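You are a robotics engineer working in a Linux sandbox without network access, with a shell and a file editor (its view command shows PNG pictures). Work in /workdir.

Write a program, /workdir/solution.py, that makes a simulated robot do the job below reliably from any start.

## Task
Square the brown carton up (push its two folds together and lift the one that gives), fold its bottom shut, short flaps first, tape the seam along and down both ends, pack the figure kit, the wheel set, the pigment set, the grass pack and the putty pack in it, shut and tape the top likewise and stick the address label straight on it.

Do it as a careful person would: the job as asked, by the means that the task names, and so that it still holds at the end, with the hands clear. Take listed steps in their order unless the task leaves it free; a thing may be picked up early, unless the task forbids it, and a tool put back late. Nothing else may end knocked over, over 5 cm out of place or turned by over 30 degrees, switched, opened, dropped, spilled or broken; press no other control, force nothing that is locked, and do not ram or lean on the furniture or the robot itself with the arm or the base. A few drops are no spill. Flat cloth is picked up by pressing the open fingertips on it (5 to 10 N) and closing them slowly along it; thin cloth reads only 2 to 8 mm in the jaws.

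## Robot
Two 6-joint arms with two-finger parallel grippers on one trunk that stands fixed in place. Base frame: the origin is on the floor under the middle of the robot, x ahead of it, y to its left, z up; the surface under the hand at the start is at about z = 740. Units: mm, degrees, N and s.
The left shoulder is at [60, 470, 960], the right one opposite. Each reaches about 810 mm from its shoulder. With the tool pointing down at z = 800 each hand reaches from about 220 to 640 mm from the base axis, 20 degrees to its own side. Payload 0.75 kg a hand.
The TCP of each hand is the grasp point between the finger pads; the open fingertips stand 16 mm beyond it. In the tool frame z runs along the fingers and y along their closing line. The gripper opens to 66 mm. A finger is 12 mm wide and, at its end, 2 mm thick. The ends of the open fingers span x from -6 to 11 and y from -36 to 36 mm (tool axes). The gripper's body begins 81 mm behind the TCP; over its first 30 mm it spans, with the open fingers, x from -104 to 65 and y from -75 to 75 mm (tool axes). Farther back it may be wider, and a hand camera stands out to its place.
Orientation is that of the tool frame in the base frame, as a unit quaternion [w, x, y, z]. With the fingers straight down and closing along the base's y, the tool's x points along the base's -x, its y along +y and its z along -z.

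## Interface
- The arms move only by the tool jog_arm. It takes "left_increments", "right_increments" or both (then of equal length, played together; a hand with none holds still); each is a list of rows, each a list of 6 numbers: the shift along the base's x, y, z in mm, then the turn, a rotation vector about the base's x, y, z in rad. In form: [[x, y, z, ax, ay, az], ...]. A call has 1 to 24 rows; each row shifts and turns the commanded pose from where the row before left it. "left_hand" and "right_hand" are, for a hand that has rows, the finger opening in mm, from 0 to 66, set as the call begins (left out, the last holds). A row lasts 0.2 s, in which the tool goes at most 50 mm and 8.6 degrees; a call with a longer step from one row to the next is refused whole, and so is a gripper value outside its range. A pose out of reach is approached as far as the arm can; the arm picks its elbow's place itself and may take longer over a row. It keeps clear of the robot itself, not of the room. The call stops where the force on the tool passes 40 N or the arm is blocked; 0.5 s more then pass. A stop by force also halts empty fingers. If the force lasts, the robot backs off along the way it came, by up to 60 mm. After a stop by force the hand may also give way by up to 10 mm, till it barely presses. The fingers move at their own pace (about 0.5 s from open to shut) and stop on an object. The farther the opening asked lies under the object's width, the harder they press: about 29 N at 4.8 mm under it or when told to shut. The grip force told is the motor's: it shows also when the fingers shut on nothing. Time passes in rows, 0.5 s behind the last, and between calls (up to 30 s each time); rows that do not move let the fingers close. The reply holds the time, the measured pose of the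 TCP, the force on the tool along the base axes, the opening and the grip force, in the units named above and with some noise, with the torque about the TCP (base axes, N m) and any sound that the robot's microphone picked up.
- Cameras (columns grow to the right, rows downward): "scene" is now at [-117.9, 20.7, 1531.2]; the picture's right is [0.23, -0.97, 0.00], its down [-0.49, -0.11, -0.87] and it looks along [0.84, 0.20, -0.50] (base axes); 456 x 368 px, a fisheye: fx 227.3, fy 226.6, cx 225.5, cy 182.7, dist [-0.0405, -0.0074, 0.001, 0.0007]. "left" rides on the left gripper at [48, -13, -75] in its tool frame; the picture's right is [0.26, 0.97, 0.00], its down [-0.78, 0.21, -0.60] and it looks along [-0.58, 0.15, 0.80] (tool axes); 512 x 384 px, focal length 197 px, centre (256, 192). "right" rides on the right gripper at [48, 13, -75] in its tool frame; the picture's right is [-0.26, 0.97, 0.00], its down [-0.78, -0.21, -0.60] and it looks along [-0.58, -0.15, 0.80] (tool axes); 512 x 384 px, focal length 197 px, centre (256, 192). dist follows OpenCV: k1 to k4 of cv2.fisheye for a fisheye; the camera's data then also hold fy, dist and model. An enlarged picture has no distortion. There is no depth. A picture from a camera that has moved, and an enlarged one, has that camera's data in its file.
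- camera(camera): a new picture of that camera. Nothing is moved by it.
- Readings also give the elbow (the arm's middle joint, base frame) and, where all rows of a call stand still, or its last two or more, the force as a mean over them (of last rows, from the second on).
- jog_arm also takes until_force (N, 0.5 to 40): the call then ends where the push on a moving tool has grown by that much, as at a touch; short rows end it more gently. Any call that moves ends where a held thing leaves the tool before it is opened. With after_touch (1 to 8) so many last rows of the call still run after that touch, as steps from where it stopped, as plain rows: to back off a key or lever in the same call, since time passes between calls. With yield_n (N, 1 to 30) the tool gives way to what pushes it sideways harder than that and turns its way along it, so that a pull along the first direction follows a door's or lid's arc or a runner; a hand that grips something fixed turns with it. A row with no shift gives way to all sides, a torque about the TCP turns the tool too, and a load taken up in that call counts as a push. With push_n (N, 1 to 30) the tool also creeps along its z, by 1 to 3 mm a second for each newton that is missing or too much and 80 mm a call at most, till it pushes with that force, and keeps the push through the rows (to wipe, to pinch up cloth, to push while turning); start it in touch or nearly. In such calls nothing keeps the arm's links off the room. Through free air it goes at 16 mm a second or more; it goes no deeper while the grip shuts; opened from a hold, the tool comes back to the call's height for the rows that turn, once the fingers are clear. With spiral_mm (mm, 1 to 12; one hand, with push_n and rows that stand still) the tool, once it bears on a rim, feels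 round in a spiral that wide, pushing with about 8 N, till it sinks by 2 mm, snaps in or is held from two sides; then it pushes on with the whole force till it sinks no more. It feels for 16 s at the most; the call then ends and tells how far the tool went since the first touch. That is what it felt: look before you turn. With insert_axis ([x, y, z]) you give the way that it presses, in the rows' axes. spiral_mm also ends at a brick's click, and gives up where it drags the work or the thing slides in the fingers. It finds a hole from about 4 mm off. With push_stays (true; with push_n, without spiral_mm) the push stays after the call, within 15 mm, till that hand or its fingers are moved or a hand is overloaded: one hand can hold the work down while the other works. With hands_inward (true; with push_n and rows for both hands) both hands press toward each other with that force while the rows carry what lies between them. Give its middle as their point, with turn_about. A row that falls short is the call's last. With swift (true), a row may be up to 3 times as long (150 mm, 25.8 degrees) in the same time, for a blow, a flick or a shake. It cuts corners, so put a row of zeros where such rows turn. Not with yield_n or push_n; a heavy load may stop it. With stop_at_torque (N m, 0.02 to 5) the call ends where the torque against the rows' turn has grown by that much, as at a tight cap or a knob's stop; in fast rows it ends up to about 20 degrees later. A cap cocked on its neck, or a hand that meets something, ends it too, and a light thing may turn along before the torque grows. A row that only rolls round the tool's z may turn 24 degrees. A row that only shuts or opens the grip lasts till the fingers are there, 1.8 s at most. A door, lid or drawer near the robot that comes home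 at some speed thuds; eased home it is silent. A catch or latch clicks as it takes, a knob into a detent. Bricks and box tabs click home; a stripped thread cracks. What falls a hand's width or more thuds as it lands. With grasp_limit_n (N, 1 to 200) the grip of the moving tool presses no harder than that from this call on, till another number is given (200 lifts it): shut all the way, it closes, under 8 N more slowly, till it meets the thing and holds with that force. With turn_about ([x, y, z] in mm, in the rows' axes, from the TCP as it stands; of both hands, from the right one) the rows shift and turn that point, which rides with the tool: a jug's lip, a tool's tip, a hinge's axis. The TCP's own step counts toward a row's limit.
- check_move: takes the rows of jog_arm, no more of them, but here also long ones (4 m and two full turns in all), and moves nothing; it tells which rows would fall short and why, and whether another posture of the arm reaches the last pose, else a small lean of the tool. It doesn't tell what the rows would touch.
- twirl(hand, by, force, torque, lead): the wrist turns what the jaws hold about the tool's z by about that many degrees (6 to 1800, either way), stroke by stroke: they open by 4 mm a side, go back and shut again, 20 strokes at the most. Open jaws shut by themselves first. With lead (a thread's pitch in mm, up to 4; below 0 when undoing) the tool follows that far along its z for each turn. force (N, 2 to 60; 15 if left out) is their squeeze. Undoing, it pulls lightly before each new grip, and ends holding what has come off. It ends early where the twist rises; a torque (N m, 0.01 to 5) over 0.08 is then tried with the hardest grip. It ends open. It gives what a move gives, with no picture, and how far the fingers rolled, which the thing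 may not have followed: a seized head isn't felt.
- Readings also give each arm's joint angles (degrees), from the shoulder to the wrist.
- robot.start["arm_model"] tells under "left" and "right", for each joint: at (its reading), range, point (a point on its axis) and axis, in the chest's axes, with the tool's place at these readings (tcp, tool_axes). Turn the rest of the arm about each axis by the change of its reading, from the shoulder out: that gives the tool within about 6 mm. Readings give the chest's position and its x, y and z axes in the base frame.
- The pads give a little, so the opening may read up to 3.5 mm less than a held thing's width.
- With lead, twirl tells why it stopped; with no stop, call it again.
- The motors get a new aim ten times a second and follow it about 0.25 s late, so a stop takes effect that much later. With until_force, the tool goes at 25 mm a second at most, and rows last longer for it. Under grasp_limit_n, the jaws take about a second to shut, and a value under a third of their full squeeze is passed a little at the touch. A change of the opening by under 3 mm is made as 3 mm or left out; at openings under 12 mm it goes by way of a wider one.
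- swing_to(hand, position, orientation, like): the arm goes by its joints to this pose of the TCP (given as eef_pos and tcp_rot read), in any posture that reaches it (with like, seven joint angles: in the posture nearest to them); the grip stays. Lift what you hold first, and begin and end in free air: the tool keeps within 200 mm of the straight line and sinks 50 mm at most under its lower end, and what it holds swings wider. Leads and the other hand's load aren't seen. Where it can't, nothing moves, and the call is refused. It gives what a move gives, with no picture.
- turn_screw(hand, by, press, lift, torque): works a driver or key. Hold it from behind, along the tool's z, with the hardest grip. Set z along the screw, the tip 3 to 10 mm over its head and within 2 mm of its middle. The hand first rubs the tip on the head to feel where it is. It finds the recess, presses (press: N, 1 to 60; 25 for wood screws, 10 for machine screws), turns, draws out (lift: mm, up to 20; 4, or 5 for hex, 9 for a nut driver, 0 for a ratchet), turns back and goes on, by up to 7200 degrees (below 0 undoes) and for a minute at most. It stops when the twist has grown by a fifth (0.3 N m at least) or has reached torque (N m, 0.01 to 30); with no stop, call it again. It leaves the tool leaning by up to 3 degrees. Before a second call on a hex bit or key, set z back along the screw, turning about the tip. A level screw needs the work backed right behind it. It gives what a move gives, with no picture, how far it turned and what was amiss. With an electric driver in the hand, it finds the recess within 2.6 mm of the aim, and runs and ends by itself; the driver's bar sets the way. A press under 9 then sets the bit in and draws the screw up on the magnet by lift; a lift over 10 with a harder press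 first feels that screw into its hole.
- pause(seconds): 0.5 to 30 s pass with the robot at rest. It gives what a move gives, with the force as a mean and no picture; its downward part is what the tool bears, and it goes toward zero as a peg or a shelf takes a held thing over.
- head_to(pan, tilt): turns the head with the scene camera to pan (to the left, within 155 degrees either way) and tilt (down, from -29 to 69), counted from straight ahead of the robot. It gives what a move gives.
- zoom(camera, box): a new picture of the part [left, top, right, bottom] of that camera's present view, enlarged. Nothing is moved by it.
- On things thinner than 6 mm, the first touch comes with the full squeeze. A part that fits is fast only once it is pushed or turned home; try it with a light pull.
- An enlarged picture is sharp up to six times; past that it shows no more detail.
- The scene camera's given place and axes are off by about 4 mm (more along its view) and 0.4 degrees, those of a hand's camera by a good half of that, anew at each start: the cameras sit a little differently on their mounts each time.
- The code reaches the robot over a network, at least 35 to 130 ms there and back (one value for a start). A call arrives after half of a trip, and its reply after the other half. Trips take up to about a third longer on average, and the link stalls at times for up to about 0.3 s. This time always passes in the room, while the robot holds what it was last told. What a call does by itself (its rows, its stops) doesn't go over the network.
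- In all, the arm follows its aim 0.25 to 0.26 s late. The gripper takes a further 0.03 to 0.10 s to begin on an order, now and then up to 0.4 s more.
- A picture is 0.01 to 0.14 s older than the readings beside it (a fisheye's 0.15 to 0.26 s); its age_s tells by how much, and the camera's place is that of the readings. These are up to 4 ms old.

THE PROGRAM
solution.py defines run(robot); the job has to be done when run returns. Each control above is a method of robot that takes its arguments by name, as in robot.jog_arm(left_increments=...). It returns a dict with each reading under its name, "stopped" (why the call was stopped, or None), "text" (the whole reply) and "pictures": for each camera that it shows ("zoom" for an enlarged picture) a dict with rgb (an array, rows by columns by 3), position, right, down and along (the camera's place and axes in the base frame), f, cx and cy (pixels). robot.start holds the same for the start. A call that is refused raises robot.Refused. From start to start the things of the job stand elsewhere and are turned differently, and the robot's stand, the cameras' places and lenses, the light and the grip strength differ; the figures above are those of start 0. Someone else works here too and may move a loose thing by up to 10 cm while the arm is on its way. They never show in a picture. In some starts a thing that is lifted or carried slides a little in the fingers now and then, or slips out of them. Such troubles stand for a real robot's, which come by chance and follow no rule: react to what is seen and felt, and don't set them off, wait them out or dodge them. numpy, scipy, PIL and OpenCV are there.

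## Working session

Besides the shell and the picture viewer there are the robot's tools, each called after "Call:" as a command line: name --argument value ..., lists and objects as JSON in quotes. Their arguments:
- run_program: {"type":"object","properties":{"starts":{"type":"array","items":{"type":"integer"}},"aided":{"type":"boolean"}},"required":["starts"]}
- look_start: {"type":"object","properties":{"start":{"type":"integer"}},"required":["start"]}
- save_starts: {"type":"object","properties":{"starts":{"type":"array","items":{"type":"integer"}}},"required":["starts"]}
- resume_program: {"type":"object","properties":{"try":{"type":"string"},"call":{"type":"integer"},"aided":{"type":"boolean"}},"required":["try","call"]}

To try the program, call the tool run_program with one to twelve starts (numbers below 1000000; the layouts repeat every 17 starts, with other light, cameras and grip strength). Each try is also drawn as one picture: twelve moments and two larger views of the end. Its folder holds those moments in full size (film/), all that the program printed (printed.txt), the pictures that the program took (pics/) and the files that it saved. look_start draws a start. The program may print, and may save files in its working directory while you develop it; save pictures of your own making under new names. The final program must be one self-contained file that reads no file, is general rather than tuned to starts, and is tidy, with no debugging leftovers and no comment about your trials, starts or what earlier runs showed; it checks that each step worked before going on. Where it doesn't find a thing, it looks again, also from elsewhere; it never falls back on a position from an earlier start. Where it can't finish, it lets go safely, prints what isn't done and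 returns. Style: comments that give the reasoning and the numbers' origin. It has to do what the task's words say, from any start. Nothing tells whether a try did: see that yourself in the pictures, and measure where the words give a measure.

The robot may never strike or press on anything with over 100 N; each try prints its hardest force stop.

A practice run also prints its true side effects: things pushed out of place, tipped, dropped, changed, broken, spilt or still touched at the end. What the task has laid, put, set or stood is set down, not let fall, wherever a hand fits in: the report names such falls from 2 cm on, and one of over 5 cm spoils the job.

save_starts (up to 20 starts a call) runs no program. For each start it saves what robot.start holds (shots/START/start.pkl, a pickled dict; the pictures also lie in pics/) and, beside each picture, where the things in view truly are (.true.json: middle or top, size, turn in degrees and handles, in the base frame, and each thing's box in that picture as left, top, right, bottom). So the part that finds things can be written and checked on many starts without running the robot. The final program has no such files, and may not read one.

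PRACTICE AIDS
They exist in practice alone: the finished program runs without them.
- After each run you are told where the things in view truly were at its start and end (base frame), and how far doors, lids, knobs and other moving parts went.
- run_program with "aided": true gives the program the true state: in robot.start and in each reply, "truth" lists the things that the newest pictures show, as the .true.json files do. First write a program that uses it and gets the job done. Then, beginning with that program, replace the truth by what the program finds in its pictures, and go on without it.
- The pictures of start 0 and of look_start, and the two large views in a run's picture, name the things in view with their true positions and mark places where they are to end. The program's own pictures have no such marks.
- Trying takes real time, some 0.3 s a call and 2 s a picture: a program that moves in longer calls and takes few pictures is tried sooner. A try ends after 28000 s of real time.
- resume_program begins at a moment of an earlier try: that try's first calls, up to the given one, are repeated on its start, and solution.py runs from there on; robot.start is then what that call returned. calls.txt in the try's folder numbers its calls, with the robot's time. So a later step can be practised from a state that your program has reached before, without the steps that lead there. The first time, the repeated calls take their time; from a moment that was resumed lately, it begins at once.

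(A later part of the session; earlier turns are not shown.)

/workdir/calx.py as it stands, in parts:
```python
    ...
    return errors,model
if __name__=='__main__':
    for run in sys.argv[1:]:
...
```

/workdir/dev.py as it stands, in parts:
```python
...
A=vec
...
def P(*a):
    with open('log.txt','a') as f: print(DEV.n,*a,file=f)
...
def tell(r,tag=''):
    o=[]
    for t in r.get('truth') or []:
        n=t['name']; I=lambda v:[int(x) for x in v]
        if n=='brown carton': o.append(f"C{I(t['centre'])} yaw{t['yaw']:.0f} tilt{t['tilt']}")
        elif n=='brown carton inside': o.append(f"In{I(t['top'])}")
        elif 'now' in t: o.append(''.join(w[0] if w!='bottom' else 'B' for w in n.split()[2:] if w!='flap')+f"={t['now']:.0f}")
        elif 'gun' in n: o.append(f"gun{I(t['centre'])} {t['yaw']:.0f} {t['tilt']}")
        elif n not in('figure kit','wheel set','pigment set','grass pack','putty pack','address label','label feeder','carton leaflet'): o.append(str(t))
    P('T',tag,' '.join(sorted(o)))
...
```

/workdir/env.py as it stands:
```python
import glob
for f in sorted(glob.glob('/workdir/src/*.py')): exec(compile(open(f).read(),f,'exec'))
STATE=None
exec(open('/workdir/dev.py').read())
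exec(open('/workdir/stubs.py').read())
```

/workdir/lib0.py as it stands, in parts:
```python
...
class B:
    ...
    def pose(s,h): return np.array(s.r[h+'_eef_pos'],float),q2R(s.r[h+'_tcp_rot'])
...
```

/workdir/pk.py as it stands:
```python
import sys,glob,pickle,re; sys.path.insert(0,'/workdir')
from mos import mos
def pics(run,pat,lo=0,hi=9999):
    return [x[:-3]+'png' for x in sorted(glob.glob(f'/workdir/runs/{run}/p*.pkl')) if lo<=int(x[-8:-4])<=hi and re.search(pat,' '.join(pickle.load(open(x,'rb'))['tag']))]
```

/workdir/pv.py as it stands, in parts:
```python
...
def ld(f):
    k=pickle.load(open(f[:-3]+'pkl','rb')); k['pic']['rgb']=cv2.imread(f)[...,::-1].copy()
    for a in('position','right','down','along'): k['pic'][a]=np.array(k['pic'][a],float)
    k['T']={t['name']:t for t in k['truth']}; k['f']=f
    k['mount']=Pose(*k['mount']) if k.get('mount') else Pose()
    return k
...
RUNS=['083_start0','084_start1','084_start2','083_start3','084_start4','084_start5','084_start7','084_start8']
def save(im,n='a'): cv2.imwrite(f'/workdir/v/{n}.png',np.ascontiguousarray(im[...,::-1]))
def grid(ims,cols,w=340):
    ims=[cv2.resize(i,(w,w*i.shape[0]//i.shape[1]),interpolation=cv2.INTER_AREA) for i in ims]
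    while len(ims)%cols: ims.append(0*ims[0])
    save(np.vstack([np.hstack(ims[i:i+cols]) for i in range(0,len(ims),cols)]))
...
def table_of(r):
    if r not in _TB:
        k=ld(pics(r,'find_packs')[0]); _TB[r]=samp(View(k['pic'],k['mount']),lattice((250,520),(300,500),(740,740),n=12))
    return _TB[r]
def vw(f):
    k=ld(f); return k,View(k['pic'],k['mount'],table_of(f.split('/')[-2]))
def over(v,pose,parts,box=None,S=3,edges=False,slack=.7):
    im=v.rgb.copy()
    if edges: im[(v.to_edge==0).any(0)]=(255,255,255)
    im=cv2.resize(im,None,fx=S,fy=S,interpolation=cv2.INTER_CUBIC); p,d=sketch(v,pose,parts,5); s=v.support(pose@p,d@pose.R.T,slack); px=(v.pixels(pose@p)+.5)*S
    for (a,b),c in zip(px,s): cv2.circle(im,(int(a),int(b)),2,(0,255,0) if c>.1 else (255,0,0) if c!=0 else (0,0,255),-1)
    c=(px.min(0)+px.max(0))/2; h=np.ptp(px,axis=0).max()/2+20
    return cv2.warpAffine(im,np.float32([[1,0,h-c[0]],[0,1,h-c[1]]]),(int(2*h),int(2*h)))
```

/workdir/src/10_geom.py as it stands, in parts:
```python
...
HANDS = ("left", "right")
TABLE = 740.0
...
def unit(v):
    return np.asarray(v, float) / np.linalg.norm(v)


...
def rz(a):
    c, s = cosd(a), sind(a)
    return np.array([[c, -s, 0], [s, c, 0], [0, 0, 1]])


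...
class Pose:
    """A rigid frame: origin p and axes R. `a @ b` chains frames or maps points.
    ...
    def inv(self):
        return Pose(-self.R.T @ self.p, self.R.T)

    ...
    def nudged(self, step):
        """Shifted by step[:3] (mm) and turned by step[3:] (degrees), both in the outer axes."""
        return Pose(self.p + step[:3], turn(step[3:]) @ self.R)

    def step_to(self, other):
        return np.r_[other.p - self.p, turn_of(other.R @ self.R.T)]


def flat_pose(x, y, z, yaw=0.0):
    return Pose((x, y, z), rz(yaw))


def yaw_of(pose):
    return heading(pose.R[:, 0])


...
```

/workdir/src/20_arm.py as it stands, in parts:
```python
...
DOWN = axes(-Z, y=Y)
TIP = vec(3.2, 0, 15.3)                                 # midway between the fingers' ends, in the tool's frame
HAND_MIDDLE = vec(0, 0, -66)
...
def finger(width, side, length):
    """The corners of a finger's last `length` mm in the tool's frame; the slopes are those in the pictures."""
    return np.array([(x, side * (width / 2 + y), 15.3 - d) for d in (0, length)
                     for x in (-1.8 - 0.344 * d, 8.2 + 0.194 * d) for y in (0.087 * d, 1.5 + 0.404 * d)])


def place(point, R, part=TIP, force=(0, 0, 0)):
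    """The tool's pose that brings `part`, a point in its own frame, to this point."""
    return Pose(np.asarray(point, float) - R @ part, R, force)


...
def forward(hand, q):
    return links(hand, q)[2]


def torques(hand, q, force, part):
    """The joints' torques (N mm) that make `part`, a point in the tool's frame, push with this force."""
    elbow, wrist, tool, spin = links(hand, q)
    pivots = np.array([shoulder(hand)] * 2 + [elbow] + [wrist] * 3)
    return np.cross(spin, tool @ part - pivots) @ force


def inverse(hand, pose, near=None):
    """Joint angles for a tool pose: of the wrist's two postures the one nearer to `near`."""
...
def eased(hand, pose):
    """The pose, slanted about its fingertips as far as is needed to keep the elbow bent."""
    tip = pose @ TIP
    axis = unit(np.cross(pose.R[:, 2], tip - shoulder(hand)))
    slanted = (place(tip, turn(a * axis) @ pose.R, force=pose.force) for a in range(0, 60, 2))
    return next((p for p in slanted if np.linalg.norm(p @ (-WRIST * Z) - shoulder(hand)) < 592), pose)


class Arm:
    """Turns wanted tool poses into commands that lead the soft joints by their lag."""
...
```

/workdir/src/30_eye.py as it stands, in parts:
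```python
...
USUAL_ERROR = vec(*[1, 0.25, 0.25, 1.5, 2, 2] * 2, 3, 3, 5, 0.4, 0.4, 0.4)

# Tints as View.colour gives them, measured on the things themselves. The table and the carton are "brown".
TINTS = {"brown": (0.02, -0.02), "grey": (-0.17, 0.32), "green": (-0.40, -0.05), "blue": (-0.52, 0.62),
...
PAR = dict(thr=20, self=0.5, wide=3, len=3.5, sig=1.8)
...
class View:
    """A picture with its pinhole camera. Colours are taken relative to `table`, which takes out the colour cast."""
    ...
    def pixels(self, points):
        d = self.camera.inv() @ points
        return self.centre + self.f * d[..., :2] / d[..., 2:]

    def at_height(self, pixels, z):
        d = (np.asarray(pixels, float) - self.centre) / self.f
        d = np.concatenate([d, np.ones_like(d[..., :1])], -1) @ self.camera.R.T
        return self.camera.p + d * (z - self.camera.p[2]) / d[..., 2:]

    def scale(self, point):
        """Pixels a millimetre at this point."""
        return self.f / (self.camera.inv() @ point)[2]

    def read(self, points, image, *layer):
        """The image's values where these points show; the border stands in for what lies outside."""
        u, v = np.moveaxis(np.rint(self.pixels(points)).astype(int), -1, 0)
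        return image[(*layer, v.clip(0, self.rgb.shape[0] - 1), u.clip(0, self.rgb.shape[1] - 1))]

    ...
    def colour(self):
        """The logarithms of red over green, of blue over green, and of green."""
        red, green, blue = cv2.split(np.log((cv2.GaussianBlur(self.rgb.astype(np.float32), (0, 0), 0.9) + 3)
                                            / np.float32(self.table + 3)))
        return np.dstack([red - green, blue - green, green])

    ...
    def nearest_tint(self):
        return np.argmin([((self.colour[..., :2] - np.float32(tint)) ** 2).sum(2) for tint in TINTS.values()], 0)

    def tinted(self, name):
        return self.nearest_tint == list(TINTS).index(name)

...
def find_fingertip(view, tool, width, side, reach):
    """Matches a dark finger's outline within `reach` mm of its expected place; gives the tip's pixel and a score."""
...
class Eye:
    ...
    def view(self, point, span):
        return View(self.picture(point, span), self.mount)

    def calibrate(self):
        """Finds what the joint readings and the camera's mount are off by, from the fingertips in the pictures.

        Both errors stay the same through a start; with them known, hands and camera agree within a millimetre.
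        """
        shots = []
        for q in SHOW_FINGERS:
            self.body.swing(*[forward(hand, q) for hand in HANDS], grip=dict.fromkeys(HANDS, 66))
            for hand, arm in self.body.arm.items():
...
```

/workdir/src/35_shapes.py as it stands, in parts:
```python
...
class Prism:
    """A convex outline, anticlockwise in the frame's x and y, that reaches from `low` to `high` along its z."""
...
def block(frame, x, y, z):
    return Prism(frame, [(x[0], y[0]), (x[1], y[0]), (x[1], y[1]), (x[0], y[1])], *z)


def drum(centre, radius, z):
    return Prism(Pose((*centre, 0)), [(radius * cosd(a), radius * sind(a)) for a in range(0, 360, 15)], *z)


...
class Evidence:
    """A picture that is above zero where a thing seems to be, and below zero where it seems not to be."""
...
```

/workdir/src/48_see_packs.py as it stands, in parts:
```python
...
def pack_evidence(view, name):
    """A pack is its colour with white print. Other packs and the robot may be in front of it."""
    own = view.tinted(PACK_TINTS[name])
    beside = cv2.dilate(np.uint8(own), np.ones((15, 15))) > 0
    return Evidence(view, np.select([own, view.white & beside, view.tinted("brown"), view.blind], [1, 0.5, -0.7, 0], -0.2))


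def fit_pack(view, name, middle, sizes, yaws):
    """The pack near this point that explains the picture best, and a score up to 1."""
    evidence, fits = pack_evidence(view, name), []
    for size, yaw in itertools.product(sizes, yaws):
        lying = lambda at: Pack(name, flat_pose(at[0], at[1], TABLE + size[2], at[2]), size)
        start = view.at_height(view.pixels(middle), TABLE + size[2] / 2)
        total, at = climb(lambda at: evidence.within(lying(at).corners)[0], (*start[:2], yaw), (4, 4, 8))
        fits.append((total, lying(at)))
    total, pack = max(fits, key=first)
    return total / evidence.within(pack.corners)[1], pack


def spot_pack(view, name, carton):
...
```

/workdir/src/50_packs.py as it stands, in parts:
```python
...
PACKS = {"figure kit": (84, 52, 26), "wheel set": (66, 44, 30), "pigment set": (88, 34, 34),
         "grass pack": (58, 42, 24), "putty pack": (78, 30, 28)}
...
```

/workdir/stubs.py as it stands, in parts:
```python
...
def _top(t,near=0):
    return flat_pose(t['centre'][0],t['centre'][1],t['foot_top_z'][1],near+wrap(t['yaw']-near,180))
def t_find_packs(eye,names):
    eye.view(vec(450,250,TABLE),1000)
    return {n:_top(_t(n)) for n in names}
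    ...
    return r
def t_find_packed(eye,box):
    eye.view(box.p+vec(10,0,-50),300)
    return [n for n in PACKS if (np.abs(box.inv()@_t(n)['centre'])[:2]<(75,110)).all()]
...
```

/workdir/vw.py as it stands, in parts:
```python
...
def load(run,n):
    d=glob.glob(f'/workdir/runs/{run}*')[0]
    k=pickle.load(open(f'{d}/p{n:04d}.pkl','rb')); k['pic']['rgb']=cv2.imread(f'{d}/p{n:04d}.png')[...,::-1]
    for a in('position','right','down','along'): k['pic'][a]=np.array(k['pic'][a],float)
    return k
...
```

```bash
cd /workdir && cat > cal3.py <<'E'
exec(open('/workdir/pv.py').read())
from multiprocessing import Pool
def gather(r):
    shots=[]; fs=pics(r,'calibrate')
    fs=[f for f in fs if ld(f)['kw'].get('box')]
    for i,f in enumerate(fs):
        k=ld(f); h=HANDS[i%2]; shots.append((h,k['arms'][h][2],k['arms'][h][3],k['pic']))
    k=ld(pics(r,'find_packs')[0]); l=[x for x in open(f'runs/{r}/log.txt') if ' cal ' in x][0]
    e=np.array(re.findall(r'-?\d+\.\d*',l.split('))')[1]),float); e[12:]=Pose().step_to(k['mount'])
    tips=[]
    for h,q,w,pic in shots:
        for side in(1,-1):
            px,s=find_fingertip(View(pic,k['mount']),forward(h,q+e[:12].reshape(2,6)[HANDS.index(h)]),w,side,4)
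            if s>.4: tips.append((h,q,w,dict(pic,rgb=None),side,px))
    obs=[]
    for f in pics(r,'t_find_pack ')[::2]:
        k,v=vw(f); c=v.at_height((228,228),765)
        for n in PACKS:
            if n in k['T'] and np.linalg.norm((k['T'][n]['centre']-c)[:2])<30:
                t=_top(k['T'][n]); s,p=fit_pack(v,n,t.p-15*Z,[PACKS[n]],[yaw_of(t)])
                if s>.36: obs.append((dict(k['pic'],rgb=None),t.p-12*Z,v.pixels(p.pose.p-12*Z)))
    return r,e,tips,obs
if __name__=='__main__':
    with Pool(2) as p: pickle.dump(p.map(gather,RUNS),open('v/cal3.pkl','wb'))
E
OMP_NUM_THREADS=1 python3 cal3.py; cat > t.py <<'E'
exec(open('/workdir/pv.py').read())
D=pickle.load(open('v/cal3.pkl','rb'))
def tipres(e,tips):
    o=[]
    for h,q,w,pic,side,px in tips:
        v=View(pic,Pose().nudged(e[12:])); t=forward(h,q+e[:12].reshape(2,6)[HANDS.index(h)]); o.append((v.pixels(t@finger(w,side,0))[:4].mean(0)-px)/v.scale(t.p))
    return np.concatenate(o)
def obsres(e,obs): return np.concatenate([(View(pic,Pose().nudged(e[12:])).pixels(p)-px)/View(pic,Pose()).scale(p) for pic,p,px in obs])
def landing(e,et,pic,P,h):
    vt,v=View(pic,Pose().nudged(et[12:])),View(pic,Pose().nudged(e[12:])); seen=v.at_height(vt.pixels(P),P[2]); i=HANDS.index(h)*6
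    q=inverse(h,eased(h,place(seen,DOWN))); return forward(h,q-e[i:i+6]+et[i:i+6])@TIP-P
TR={}
for r,e,tips,obs in D:
    et=least_squares(lambda x:np.r_[x/USUAL_ERROR/2,tipres(x,tips),obsres(x,obs)],e,loss='soft_l1').x; TR[r]=et
    print(r,len(obs),'tips %.2f->%.2f obs %.2f->%.2f'%tuple(abs(x).mean() for x in(tipres(e,tips),tipres(et,tips),obsres(e,obs),obsres(et,obs))),'mount',et[12:],'d',(et-e)[:12])
    print('     lands',*[landing(e,et,tips[0][3],A(*P),h) for P,h in(((450,150,760),'left'),((335,25,835),'left'),((335,25,835),'right'),((300,-480,770),'right'))])
pickle.dump(TR,open('v/true_cal.pkl','wb'))
E
python3 t.py
```

```text
083_start0 5 tips 0.37->0.38 obs 1.31->0.57 mount [ 7.4  0.7 -3.  -0.3 -0.5 -0.4] d [ 0.1  0.1  0.   0.1 -0.1 -0.4 -0.1  0.2  0.1  0.   0.1  0.4]
     lands [ 0.7  0.  -0.6] [ 0.3 -0.2 -0.7] [ 1.5 -0.6 -2.1] [ 0.6 -0.4 -0.9]
084_start1 3 tips 0.65->0.75 obs 4.88->1.16 mount [  3.4 -10.6  10.6  -0.4  -0.3  -0.5] d [ 0.4  0.4  0.2  0.2  0.   0.3 -0.   0.4  0.4 -0.1 -0.   0.2]
     lands [ 2.8  1.5 -4.6] [ 1.1  1.3 -4.8] [ 4.8 -0.6 -5.9] [ 2.2 -1.5 -2.6]
084_start2 4 tips 0.42->0.37 obs 1.35->0.65 mount [-1.9  0.6 -3.6 -0.4 -0.5 -0.2] d [-0.1 -0.   0.2 -0.1  0.1  0.1  0.2  0.1 -0.   0.1 -0.1  0.1]
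     lands [ 0.8  1.  -0.7] [ 1.2  1.1 -0.8] [-0.9  0.2 -0.7] [-0.6  0.  -0.3]
083_start3 4 tips 0.43->0.45 obs 1.32->0.34 mount [ 1.4 -1.2  6.5  0.1  0.3 -0.1] d [ 0.2 -0.1 -0.2  0.1 -0.1 -0.  -0.2 -0.   0.1 -0.  -0.   0. ]
     lands [-1.1 -1.2  1.2] [-1.7 -1.1  1.4] [ 1.2 -0.2 -0.4] [ 0.2  0.1 -0.2]
084_start4 5 tips 0.33->0.32 obs 1.19->0.45 mount [ 2.  -2.6  2.8 -0.2 -0.3 -0.2] d [-0.1 -0.1 -0.  -0.1  0.1 -0.1  0.1 -0.1 -0.1 -0.   0.1  0. ]
     lands [-0.4 -0.   0.7] [ 0.2 -0.   0.7] [-1.8  0.1  1.1] [-0.6  0.5  0.5]
084_start5 2 tips 0.42->0.40 obs 2.13->0.57 mount [ 2.   4.4 -4.9  0.4 -0.7 -0.6] d [ 0.1 -0.1 -0.3  0.   0.   0.1 -0.1 -0.1 -0.1 -0.1  0.  -0.2]
     lands [-2.4 -1.3  2.4] [-2.1 -0.9  2.6] [-0.7  0.4  1.3] [-0.7  0.2  0.6]
084_start7 3 tips 0.47->0.40 obs 0.85->0.20 mount [-1.9 -3.9  6.6  0.5  0.  -0.1] d [-0.1 -0.1 -0.1 -0.1 -0.  -0.1 -0.  -0.1 -0.   0.  -0.   0.1]
     lands [-0.9 -0.1  1.1] [-0.3 -0.   1.1] [-1.   0.5  1.5] [-0.1  0.6  0.6]
084_start8 6 tips 0.51->0.62 obs 3.83->0.59 mount [ 1.   2.3  2.7  0.1  0.3 -0.2] d [ 0.2 -0.3 -0.4  0.1 -0.1 -0.3 -0.4 -0.2 -0.  -0.1  0.1  0.1]
     lands [-3.6 -2.6  3.9] [-3.9 -2.4  4.2] [-0.2 -0.1  2.1] [-0.6  1.   0.9]
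```

```bash
cd /workdir && cat > t.py <<'E'
exec(open('/workdir/pv.py').read())
D=pickle.load(open('v/cal3.pkl','rb')); TR=pickle.load(open('v/true_cal.pkl','rb'))
for r,e,tips,obs in D:
    f=open(f'runs/{r}/tr.pkl','rb'); rows=[]
    while 1:
        try: rows.append(pickle.load(f))
        except EOFError: break
    o=[]
    for x in rows:
        if abs(x['left']['goal'][2][2]+10)<.1 and abs(x['right']['goal'][2][2]+10)<.1 and x['n']<260:
            a=[]
            for i,h in enumerate(HANDS):
                q=x[h]['q']; a+=[(forward(h,q)@(TIP+5*X))[2]-TABLE,(forward(h,q-e[6*i:6*i+6]+TR[r][6*i:6*i+6])@(TIP+5*X))[2]-TABLE]
            o.append(np.array(a))
    print(r,*o[:4])
E
python3 t.py; grep -h squeezed runs/083_start0/log.txt runs/084_start[18]/log.txt | cut -c1-150
```

```text
083_start0 [ 8.3  7.6 12.5 11.1] [ 7.8  7.2 13.5 12.1]
084_start1 [11.4  5.9 13.8 10.8] [ 9.2  3.8 14.2 11.1] [ 9.7  4.3 14.  10.9] [ 9.6  4.1 14.  11. ]
084_start2 [ 7.1  6.2 13.2 12.7] [ 7.2  6.7 13.6 13. ] [ 8.3  7.7 13.2 12.6] [ 8.   7.4 12.8 12.3]
083_start3 [ 6.1  7.7 12.7 12.5] [ 7.4  8.5 12.8 12.6] [ 7.8  8.9 12.8 12.6] [ 8.1  9.2 12.5 12.2]
084_start4 [ 5.2  5.9 11.4 12.1] [ 6.1  6.7 12.3 13.1]
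084_start5 [ 9.5 12.6 13.7 14.5] [ 8.6 10.6 14.3 15.2] [ 8.5 10.6 13.5 14.4] [ 9.  11.  13.8 14.7]
084_start7 [ 4.7  6.   9.9 10.9] [ 5.6  6.5 10.8 11.8] [ 6.5  7.4 10.4 11.4] [ 5.9  6.8 10.4 11.4]
084_start8 [ 6.5 11.2 10.5 11.8] [ 6.6  9.9 11.  12.5] [ 6.8 10.2 10.2 11.7] [ 6.9 10.3 10.9 12.4]
167    squeezed L [ -0.6 114.1   2.1] [-0.7 -0.5  0.2] [1.3 9.2 5.2] R [  -1.3 -259.7    8.8] [-1.5  0.3 -1. ] [ -6.9 -16.9   2.9]
168 Q squeezed [344.0, 26.0, 742.0] -91.0 0 bB=0.0 bt=0.0 bw=178.0 fB=0.1 ft=0.0 lB=0.0 lt=0.0 lw=2.0
187    squeezed L [  2.1 112.3   4.6] [ 1.7 -2.1  2.5] [3.9 7.  2.8] R [  -0.8 -261.9    8.2] [-0.9 -1.9 -1.7] [ -5.2 -18.4   6.1]
188 Q squeezed [345.0, 24.0, 742.0] -92.0 0 bB=0.0 bt=0.0 bw=178.0 fB=0.1 ft=0.0 lB=0.0 lt=0.0 lw=2.0
194    squeezed L [ -0.4 114.4   1. ] [-0.4 -0.3 -0.8] [3.6 6.6 2.4] R [   1.8 -259.3    9.4] [ 1.7  0.5 -0.3] [ -4.6 -15.7   2.7]
195 Q squeezed [342.0, 24.0, 742.0] -91.0 0 bB=0.0 bt=0.0 bw=178.0 fB=0.0 ft=0.0 lB=0.0 lt=0.0 lw=2.0
224    squeezed L [ -0.2 114.2   1.4] [-0.2 -0.4 -0.5] [3.6 8.4 8.3] R [   2.3 -260.     9.2] [ 2.1  0.1 -0.6] [ -0.2 -13.6   2.7]
225 Q squeezed [337.0, 27.0, 742.0] -89.0 0 bB=0.2 bt=0.2 bw=178.0 fB=0.0 ft=0.0 lB=0.1 lt=0.1 lw=2.0
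243    squeezed L [ -1.1 114.1   0.9] [-1.1 -0.6 -0.9] [0.6 9.9 4.6] R [   1.5 -260.4    8.3] [ 1.5 -0.4 -1.5] [ -0.6 -14.1   2.1]
244 Q squeezed [333.0, 35.0, 742.0] -90.0 0 bB=0.5 bt=0.1 bw=178.0 fB=0.2 ft=0.3 lB=0.2 lt=-0.1 lw=2.0
```

```bash
cd /workdir && cat > cal4.py <<'E'
exec(open('/workdir/pv.py').read())
np.set_printoptions(precision=2)
D=pickle.load(open('v/cal3.pkl','rb'))
def rows(r):
    f=open(f'runs/{r}/tr.pkl','rb'); o=[]
    while 1:
        try: o.append(pickle.load(f))
        except EOFError: return o
def contacts(r,e):
    o=[]
    for x in rows(r):
        if abs(x['left']['goal'][2][2]+10)<.1 and abs(x['right']['goal'][2][2]+10)<.1 and x['n']<260:
            o+=[(h,x[h]['q']-e[6*i:6*i+6],(7.7,12.2)[i]) for i,h in enumerate(HANDS)]
    return o[-4:]
def V(pic,e):
    v=View(pic,Pose().nudged(e[12:18])); v.f=v.f*(1+e[18]/100); return v
def FK(h,q,e):
    i=HANDS.index(h); m=torques(h,q,Z,HAND_MIDDLE)/300
    t=forward(h,q+e[6*i:6*i+6]+np.r_[0,e[19:22],e[22],0]*m); return Pose(t.p+e[23+3*i:26+3*i],t.R)@Pose((0,0,e[29]))
def tipres(e,tips):
    o=[]
    for h,q,w,pic,side,px in tips:
        v=V(pic,e); t=FK(h,q,e); o.append((v.pixels(t@finger(w,side,0))[:4].mean(0)-px)/v.scale(t.p))
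    return np.concatenate(o)
def obsres(e,obs): return np.concatenate([(V(pic,e).pixels(p)-px)/V(pic,e).scale(p) for pic,p,px in obs])
def conres(e,con): return np.array([(FK(h,q,e)@(TIP+5*X))[2]-TABLE-z for h,q,z in con])
E
cat > t.py <<'E'
exec(open('/workdir/cal4.py').read())
for name,extra in (('none',[]),('f',[18]),('flex',[19,20,21,22]),('base',[23,24,25,26,27,28]),('len',[29])):
  print(name); tot=[]
  for r,e,tips,obs in D:
    con=contacts(r,e); sig=np.r_[USUAL_ERROR*2,[1e-4]*12]; sig[extra]=3
    et=least_squares(lambda x:np.r_[x,tipres(x*sig,tips)*2,obsres(x*sig,obs)*2,conres(x*sig,con)],np.r_[e,[0]*12]/sig,loss='soft_l1').x*sig
    a=np.array([abs(x).mean() for x in(tipres(et,tips),obsres(et,obs),conres(et,con))]); tot.append(a)
    if name in('none','f','flex'): print('  ',r,a,et[extra])
  print('  mean',np.mean(tot,0))
for s in(0,1,8):
    st=pickle.load(open(f'shots/{s}/start.pkl','rb')); print(s,st['chest position'],[ (Arm(h,st).pose.p-st[h+'_eef_pos']) for h in HANDS],{k:st['pictures']['scene'][k] for k in('f','fy','cx','cy','dist')})
E
python3 t.py
```

```text
none
   083_start0 [0.35 0.59 0.34] []
   084_start1 [0.74 1.24 0.8 ] []
   084_start2 [0.36 0.67 0.17] []
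   083_start3 [0.44 0.34 0.26] []
   084_start4 [0.31 0.45 0.48] []
   084_start5 [0.41 0.86 1.15] []
   084_start7 [0.39 0.16 0.27] []
   084_start8 [0.61 0.59 0.68] []
  mean [0.45 0.61 0.52]
f
   083_start0 [0.35 0.58 0.34] [-0.11]
   084_start1 [0.74 1.23 0.7 ] [0.7]
   084_start2 [0.34 0.64 0.19] [-0.93]
   083_start3 [0.45 0.28 0.37] [0.52]
   084_start4 [0.31 0.45 0.48] [-0.02]
   084_start5 [0.41 0.92 1.04] [-0.44]
   084_start7 [0.39 0.17 0.26] [0.11]
   084_start8 [0.61 0.59 0.81] [0.37]
  mean [0.45 0.61 0.52]
flex
   083_start0 [0.35 0.58 0.34] [-0.01  0.03 -0.62  0.27]
   084_start1 [0.72 1.11 0.46] [ 0.05  0.18 -2.47 -0.54]
   084_start2 [0.35 0.66 0.23] [-0.01 -0.06 -1.01 -0.29]
   083_start3 [0.42 0.34 0.16] [-0.03 -0.29  1.16  1.69]
   084_start4 [0.28 0.47 0.48] [ 0.   -0.19  0.22  1.93]
   084_start5 [0.42 0.67 1.09] [ 0.1  -0.21  1.28  1.93]
   084_start7 [0.31 0.14 0.22] [-0.05 -0.53  0.13  0.4 ]
   084_start8 [0.51 0.62 0.63] [ 0.1  -0.74  1.74  3.06]
  mean [0.42 0.57 0.45]
base
  mean [0.37 0.27 0.31]
len
  mean [0.44 0.61 0.55]
0 [-0.0, -0.1, 959.9] [array([ 0.59, -0.19,  0.14]), array([-0.16,  0.21, -0.92])] {'f': 227.3, 'fy': 226.6, 'cx': 225.5, 'cy': 182.7, 'dist': array([-0.04, -0.01,  0.  ,  0.  ])}
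1 [0.1, -0.1, 960.0] [array([ 0.02, -0.48,  0.02]), array([ 0.42,  0.06, -0.33])] {'f': 227.3, 'fy': 226.6, 'cx': 225.5, 'cy': 182.7, 'dist': array([-0.04, -0.01,  0.  ,  0.  ])}
8 [-0.1, 0.2, 960.0] [array([ 0.21, -0.29, -0.31]), array([ 0.11,  0.21, -0.86])] {'f': 227.3, 'fy': 226.6, 'cx': 225.5, 'cy': 182.7, 'dist': array([-0.04, -0.01,  0.  ,  0.  ])}
```

```bash
cd /workdir && cat >> cal4.py <<'E'
def IK(h,pose,e):
    i=HANDS.index(h); q=inverse(h,pose)-e[6*i:6*i+6]
    for _ in range(5): q=q+inverse(h,pose)-inverse(h,FK(h,q,e))
    return q
def landing(e,et,pic,P,h):
    seen=V(pic,e).at_height(V(pic,et).pixels(P),P[2]); return FK(h,IK(h,eased(h,place(seen,DOWN)),e),et)@TIP-P
SPOTS=(((450,150,760),'left'),((335,125,750),'left'),((335,-100,835),'right'),((300,-480,770),'right'))
def solve(e,extra,res,prior=2,s=3):
    sig=np.r_[USUAL_ERROR*prior,[1e-4]*12]; sig[extra]=s
    return least_squares(lambda x:np.r_[x,res(x*sig)],np.r_[e,[0]*12]/sig,loss='soft_l1').x*sig
E
cat > t.py <<'E'
exec(open('/workdir/cal4.py').read())
np.set_printoptions(precision=1)
T={}; tot={}
for r,e,tips,obs in D:
    con=contacts(r,e); pic=tips[0][3]
    et=solve(e,[23,24,25,26,27,28],lambda x:np.r_[tipres(x,tips)*2,obsres(x,obs)*2,conres(x,con)]); T[r]=et
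    print(r,'mount',et[12:18],'base',et[23:29],'q',et[:12])
    for name,c in (('now',np.r_[e,[0]*12]),('touch',solve(e,[],lambda x:np.r_[tipres(x,tips),conres(x,con)])),('touch+base',solve(e,[23,24,25,26,27,28],lambda x:np.r_[tipres(x,tips)*2,conres(x,con)],s=2)),('base',solve(e,[23,24,25,26,27,28],lambda x:np.r_[tipres(x,tips)*2],s=2)),('tight',solve(e,[],lambda x:np.r_[tipres(x,tips)],prior=1))):
        L=np.array([landing(c,et,pic,A(*P),h) for P,h in SPOTS]); tot.setdefault(name,[]).append(L)
        if name=='now': print('     ',name,*L)
for n,a in tot.items(): print(n,np.sqrt((np.array(a)**2).mean((0,1))),np.abs(a).max((0,1)))
pickle.dump(T,open('v/true_cal.pkl','wb'))
E
python3 t.py
```

```text
083_start0 mount [ 6.3  3.6 -4.6 -0.2 -0.4 -0.2] base [ 0.9  0.5  1.1 -5.8  0.6 -1.3] q [-0.9  0.   0.2  2.4  0.1 -1.7  0.5 -0.1  0.3 -1.4 -2.5 -1.8]
      now [ 0.2  0.1 -0.1] [0.2 0.2 0. ] [ 0.4 -0.1 -0.9] [ 0.9 -1.  -1.1]
084_start1 mount [ 2.1 -1.7  7.1  0.  -0.1 -0.1] base [ -2.6  -1.6  -0.2 -10.9   0.5  -2.1] q [ 0.4 -0.  -0.2 -1.4 -0.2 -2.3  0.3 -0.1 -0.1 -0.9 -3.  -4.8]
      now [ 2.   1.2 -2.2] [ 1.7  1.1 -2. ] [ 2.3 -0.1 -2.3] [ 1.6 -1.8 -2.2]
084_start2 mount [ 0.8  2.6 -3.5 -0.3 -0.7 -0.4] base [-3.7 -0.3 -1.1  2.7 -1.2 -1.7] q [-0.3 -0.1 -0.2  0.8 -0.3 -0.8 -0.3 -0.5  0.2  1.2  0.9 -0. ]
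      now [-0.3  0.1 -0.2] [-0.2  0.1 -0.3] [-0.1 -0.2 -0.9] [ 0.3 -0.6 -1.3]
083_start3 mount [ 0.9 -2.3  6.8  0.1  0.4 -0.1] base [ 3.2  0.5 -0.6 -0.8 -0.6 -0.8] q [-1.1 -0.  -0.4  3.   1.9  0.6  0.7 -0.1  0.3 -1.3 -0.9 -1. ]
      now [ 0.3 -0.3 -0.2] [ 0.2 -0.1 -0.2] [ 0.4  0.1 -0.3] [ 1.  -0.4 -0.5]
084_start4 mount [ 1.2 -3.3  1.5 -0.3 -0.3 -0.1] base [ 0.3  2.   2.  -0.8  0.9 -0.3] q [-1.  -0.   0.1  3.2  0.2 -3.8  0.5  0.   0.2 -1.4 -0.4  3.9]
      now [-2.1 -0.9  2.1] [-1.7 -0.7  2.1] [-1.3 -0.1  0.8] [-0.1  0.3  0.3]
084_start5 mount [-0.2  1.9 -2.   0.3 -0.5 -0.4] base [ 5.3  0.1 -1.4  0.3  0.8 -0.5] q [-0.5 -0.3  0.4  0.5  1.9  0.5  0.6  0.1 -0.3 -1.1 -0.3  1.7]
      now [ 0.9  0.2 -0.9] [ 0.8 -0.  -0.9] [ 0.6  0.2 -1.3] [ 0.  -0.6 -0.9]
084_start7 mount [-2.4 -4.2  5.4  0.5  0.1 -0.1] base [ 0.4  1.7 -0.4  0.2 -1.   0.2] q [-0.5 -0.1  0.2  1.6 -0.3  1.8 -0.6 -0.1  0.5  1.9 -1.  -1.6]
      now [-1.6 -0.6  1.8] [-1.2 -0.6  1.6] [-1.8  0.7  2.1] [0.3 1.1 1.2]
084_start8 mount [ 0.1 -1.1  3.2 -0.1  0.4 -0.1] base [ 6.9  1.7 -0.7 -0.  -0.6 -0.4] q [-0.3 -0.1  0.2  1.1  1.4 -2.1 -0.3 -0.1  0.2  0.8 -0.6 -0.8]
      now [-1.3 -0.6  1.2] [-1.  -0.4  1. ] [-1.1  0.6  1.7] [0.4 0.6 0.7]
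now [1.1 0.6 1.3] [2.3 1.8 2.3]
touch [0.5 0.3 0.3] [1.  0.8 0.8]
touch+base [0.2 0.1 0.1] [0.4 0.3 0.4]
base [1.  0.5 1.4] [1.9 1.1 2.5]
tight [0.9 0.5 0.9] [2.2 2.  2.3]
```

```bash
cd /workdir
cat >> pv.py <<'E'
_TC=pickle.load(open('/workdir/v/true_cal.pkl','rb'))
def vw(f):
    k=ld(f); r=f.split('/')[-2]; return k,View(k['pic'],Pose().nudged(_TC[r][12:18]) if r in _TC else k['mount'],table_of(r))
E
cat > t.py <<'E'
exec(open('/workdir/pv.py').read())
im=np.full((900,1100,3),255,np.uint8); P_=lambda u,v:(int(450+u*550),int(400-v*420))
COL=dict(zip(PACKS,((0,160,0),(0,0,255),(255,130,0),(200,200,0),(220,0,0))))
rng=np.random.default_rng(0)
def put(v,pts,col,r=1):
    for c in v.read(np.array(pts),v.colour): cv2.circle(im,P_(c[0],c[1]),r,col,-1)
for r in RUNS:
    for f in pics(r,'t_find_pack ')[::2]:
        k,v=vw(f); c=v.at_height((228,228),765)
        for n in PACKS:
            if n in k['T'] and np.linalg.norm((k['T'][n]['centre']-c)[:2])<30:
                p=_top(k['T'][n]); L,W,H=PACKS[n]; e=p.inv()@v.camera.p; U=lambda:rng.uniform(-.4,.4,8)
                put(v,p@np.c_[U()*L,np.sign(U())*.44*W,0*U()],COL[n])
                if abs(e[1])>250: put(v,p@np.c_[U()*L,0*U()+np.sign(e[1])*W/2,0*U()-.87*H],COL[n],2)
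                if abs(e[0])>250: put(v,p@np.c_[0*U()+np.sign(e[0])*L/2,U()*W,(U()-.5)*H],COL[n],2)
                put(v,p@np.c_[U()*L,0*U()+np.sign(e[1])*(W/2+4),0*U()-H],(120,120,120)); put(v,p@np.c_[0*U()+np.sign(e[0])*(L/2+4),U()*W,0*U()-H],(120,120,120))
    k,v=vw(pics(r,'find_packed')[0]); c=A(*k['T']['brown carton inside']['top']); put(v,c+np.c_[rng.uniform(-10,70,60),rng.uniform(-105,105,60),np.zeros(60)],(0,0,0))
for u in np.arange(-.8,1.2,.2): cv2.line(im,P_(u,-1.2),P_(u,1),(200,200,200)); cv2.putText(im,'%.1f'%u,P_(u,.9),0,.5,(0,0,0))
for u in np.arange(-1.2,1,.2): cv2.line(im,P_(-1,u),P_(1.2,u),(200,200,200)); cv2.putText(im,'%.1f'%u,P_(-.8,u),0,.5,(0,0,0))
save(cv2.resize(im,None,fx=.8,fy=.8,interpolation=cv2.INTER_AREA))
E
python3 t.py
```

```text
(no output)
```

View /workdir/v/a.png

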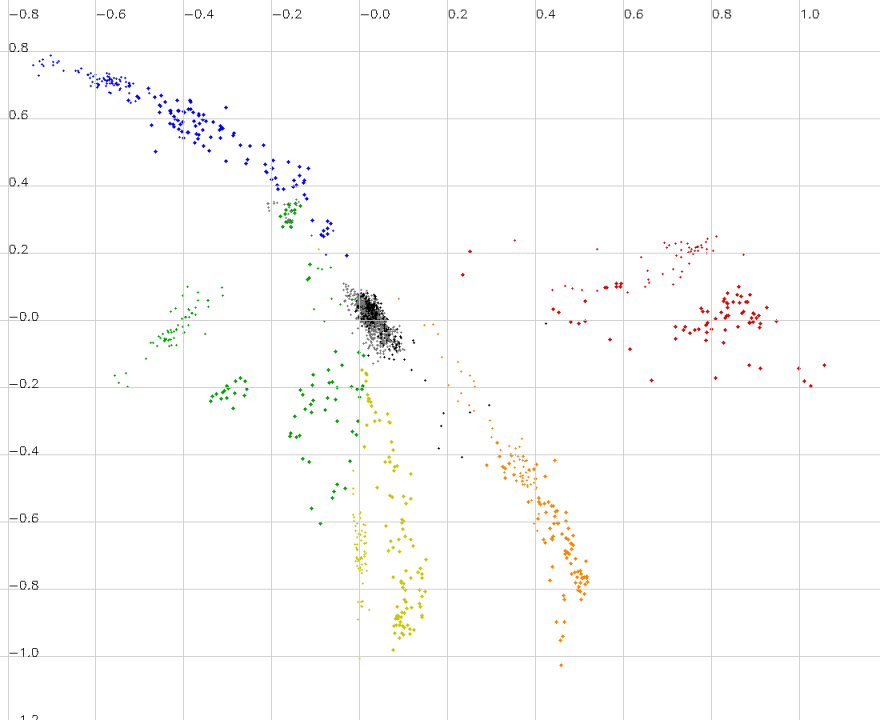

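```bash
cd /workdir && python3 - <<'E'
s=open('/workdir/src/30_eye.py').read()
i=s.index('# Tints as'); j=s.index('PAR =')
s=s[:i]+'''# Tints as View.colour gives them, measured on the things themselves, lit and in shade. Table and carton are "brown".
TINTS = [("brown", 0.03, -0.02), ("grey", -0.17, 0.32), ("green", -0.42, 0), ("green", -0.16, -0.22), ("blue", -0.42, 0.6),
         ("orange", 0.36, -0.43), ("orange", 0.48, -0.75), ("yellow", 0.02, -0.45), ("yellow", 0.08, -0.8), ("red", 0.7, 0.1)]
'''+s[j:]
s=s.replace("np.float32(tint)) ** 2).sum(2) for tint in TINTS.values()], 0)","np.float32(tint[1:])) ** 2).sum(2) for tint in TINTS], 0)")
s=s.replace("return self.nearest_tint == list(TINTS).index(name)","return np.array([tint[0] == name for tint in TINTS])[self.nearest_tint]")
open('/workdir/src/30_eye.py','w').write(s)
s=open('/workdir/src/48_see_packs.py').read()
s=s.replace('''np.select([own, view.white & beside, view.tinted("brown"), view.blind], [1, 0.5, -0.7, 0], -0.2))''','''np.select([own, view.white & beside, table, view.blind], [1, 0.6, -0.8, 0], -0.1))''')
s=s.replace("    return Evidence(view, np.sel",'''    table = view.tinted("brown") & (view.colour[..., 2] > -1)
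    return Evidence(view, np.sel''')
s=s.replace("fits.append((total, lying(at)))","fits.append((total * (1 if size == PACKS[name] else PAR.get('side', .9)), lying(at)))")
open('/workdir/src/48_see_packs.py','w').write(s)
E
cat > t.py <<'E'
exec(open('/workdir/pv.py').read())
import time,sys
from multiprocessing import Pool
def one(f):
    k,v=vw(f); o=[]
    c=v.at_height((228,228),765); wide='t_find_packs' in k['tag']
    for n in PACKS:
        if n in k['T'] and (wide or np.linalg.norm((k['T'][n]['centre']-c)[:2])<30):
            t0=time.time(); s,p=spot_pack(v,n,None); true=_top(k['T'][n],yaw_of(p.pose))
            o.append((f[14:24],f[-8:-4],n,s,true.p,true.step_to(p.pose)[[0,1,2,5]],time.time()-t0))
    return o
for L,tol in (([f for r in RUNS for f in pics(r,'t_find_pack ')],2.5),([f for r in RUNS for f in pics(r,'t_find_packs')[:1]],4)):
  with Pool(2) as p: R=sum(p.map(one,L),[])
  e=np.array([x[5] for x in R]); print(len(e),'median',np.median(e,0),'p80',np.percentile(abs(e),80,axis=0),'score',np.percentile([x[3] for x in R],[0,10,50,100]).round(2).tolist())
  for x in R:
        if (abs(x[5])>(tol,tol,tol,tol+1)).any(): print('    ',*x[:3],round(x[3],2),x[4],x[5])
E
OMP_NUM_THREADS=1 python3 t.py
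```

```text
82 median [-0.4 -0.2  0.   0. ] p80 [0.9 0.8 0.  1. ] score [0.16, 0.28, 0.48, 0.75]
     083_start3 0121 figure kit 0.24 [243. -14. 766.] [ -9.4  -0.1   0.  -48. ]
     083_start3 0385 figure kit 0.49 [551. 371. 766.] [0.5 2.7 0.  6. ]
     084_start4 0102 putty pack 0.5 [584.  51. 768.] [-3.  -0.8  0.  -1. ]
     084_start8 0080 wheel set 0.16 [353. 102. 770.] [  7.    1.5   0.  -11. ]
     084_start8 0112 figure kit 0.36 [263.  89. 766.] [-2.4 -0.1 26.   2. ]
40 median [0.9 1.1 0.  0. ] p80 [4.6 2.1 0.4 6.4] score [-0.47, -0.1, 0.31, 0.68]
     083_start0 0038 pigment set -0.47 [486. 243. 774.] [-51.6   4.5  54.   73. ]
     083_start0 0038 putty pack 0.32 [620. 138. 768.] [-2.3  2.1  0.  -6. ]
     084_start1 0038 wheel set 0.57 [406.  25. 770.] [ 4.6  1.3  0.  -2. ]
     084_start1 0038 grass pack 0.03 [490.  75. 764.] [6.3 1.3 0.  8. ]
     084_start1 0038 putty pack 0.3 [569.  68. 768.] [-0.6  2.2  0.  -8. ]
     084_start2 0038 pigment set -0.21 [478.  79. 774.] [-76.1  13.3  54.   43. ]
     084_start2 0038 putty pack -0.21 [573. 128. 768.] [ 5.7  1.2  2.  25. ]
     083_start3 0038 wheel set 0.5 [332.  34. 770.] [4.7 0.4 0.  1. ]
     083_start3 0038 pigment set -0.13 [432.  53. 774.] [-68.7 -24.1  54.  -39. ]
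     083_start3 0038 putty pack -0.03 [542.  16. 768.] [  2.2  -1.3   2.  -11. ]
     084_start4 0038 figure kit 0.56 [270.  82. 766.] [-3.5 -0.1 26.   1. ]
     084_start4 0038 pigment set 0.2 [ 540. -181.  774.] [-3.1  2.9  0.   5. ]
     084_start7 0038 putty pack -0.1 [450. 240. 768.] [ 3.8  0.4  2.  -9. ]
     084_start8 0038 wheel set 0.45 [348. 100. 770.] [5.2 1.9 0.  0. ]
     084_start8 0038 pigment set 0.06 [450. 100. 774.] [-59.1  -2.6   0.    5. ]
```

```bash
cd /workdir && cat > gunfit.py <<'E'
exec(open('/workdir/pv.py').read())
from multiprocessing import Pool
NAMES='hx0 hx1 hy0 hy1 hz rx ry rr rz hubr hubz ox oy orad oz pz0 pz1 ax ay bx by cx cy dx dy ex ey fx fy'.split()
G0=dict(zip(NAMES,[-153,-27,-28.5,-5.5,15,42,7,54,24,36,25,142,-52,11,25,-29,-27,-33,-33,105,-50,138,-58,146,-46,70,20,-33,20]))
def parts(g):
    g=type('g',(),g)
    return [block(Pose(),(g.hx0,g.hx1),(g.hy0,g.hy1),(-g.hz,g.hz)),drum((g.rx,g.ry),g.rr,(-g.rz,g.rz)),drum((g.rx,g.ry),g.hubr,(-g.hubz,g.hubz)),drum((g.ox,g.oy),g.orad,(-g.oz,g.oz)),
      Prism(Pose(),[(g.ax,g.ay),(g.bx,g.by),(g.cx,g.cy),(g.dx,g.dy),(g.ex,g.ey),(g.fx,g.fy)],g.pz0,g.pz1)]
def truegun(k,held):
    t=k['T']['red tape gun']
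    if not held: return flat_pose(*t['centre'],t['yaw'])
    c=A(*t['centre']); d=unit(c-A(*t['handles'][0])); z=unit(np.cross(d,k['arms']['right'][1][:,1])); return Pose(c,np.column_stack([d,np.cross(z,d),z])@rz(-10.6))
E
cat > t.py <<'E'
exec(open('/workdir/gunfit.py').read())
ims=[]
for r,pat,i in ((RUNS[0],'find_gun',0),(RUNS[7],'find_gun',0),(RUNS[2],'find_gun',1),(RUNS[2],'find_held_gun',0),(RUNS[2],'find_held_gun',1),(RUNS[2],'find_held_gun',2)):
    k,v=vw(pics(r,pat)[i]); v.blind=np.zeros((456,456),bool); ims.append(over(v,truegun(k,'held' in pat),parts(G0)))
grid(ims,3,500)
E
python3 t.py
```

```text
(no output)
```

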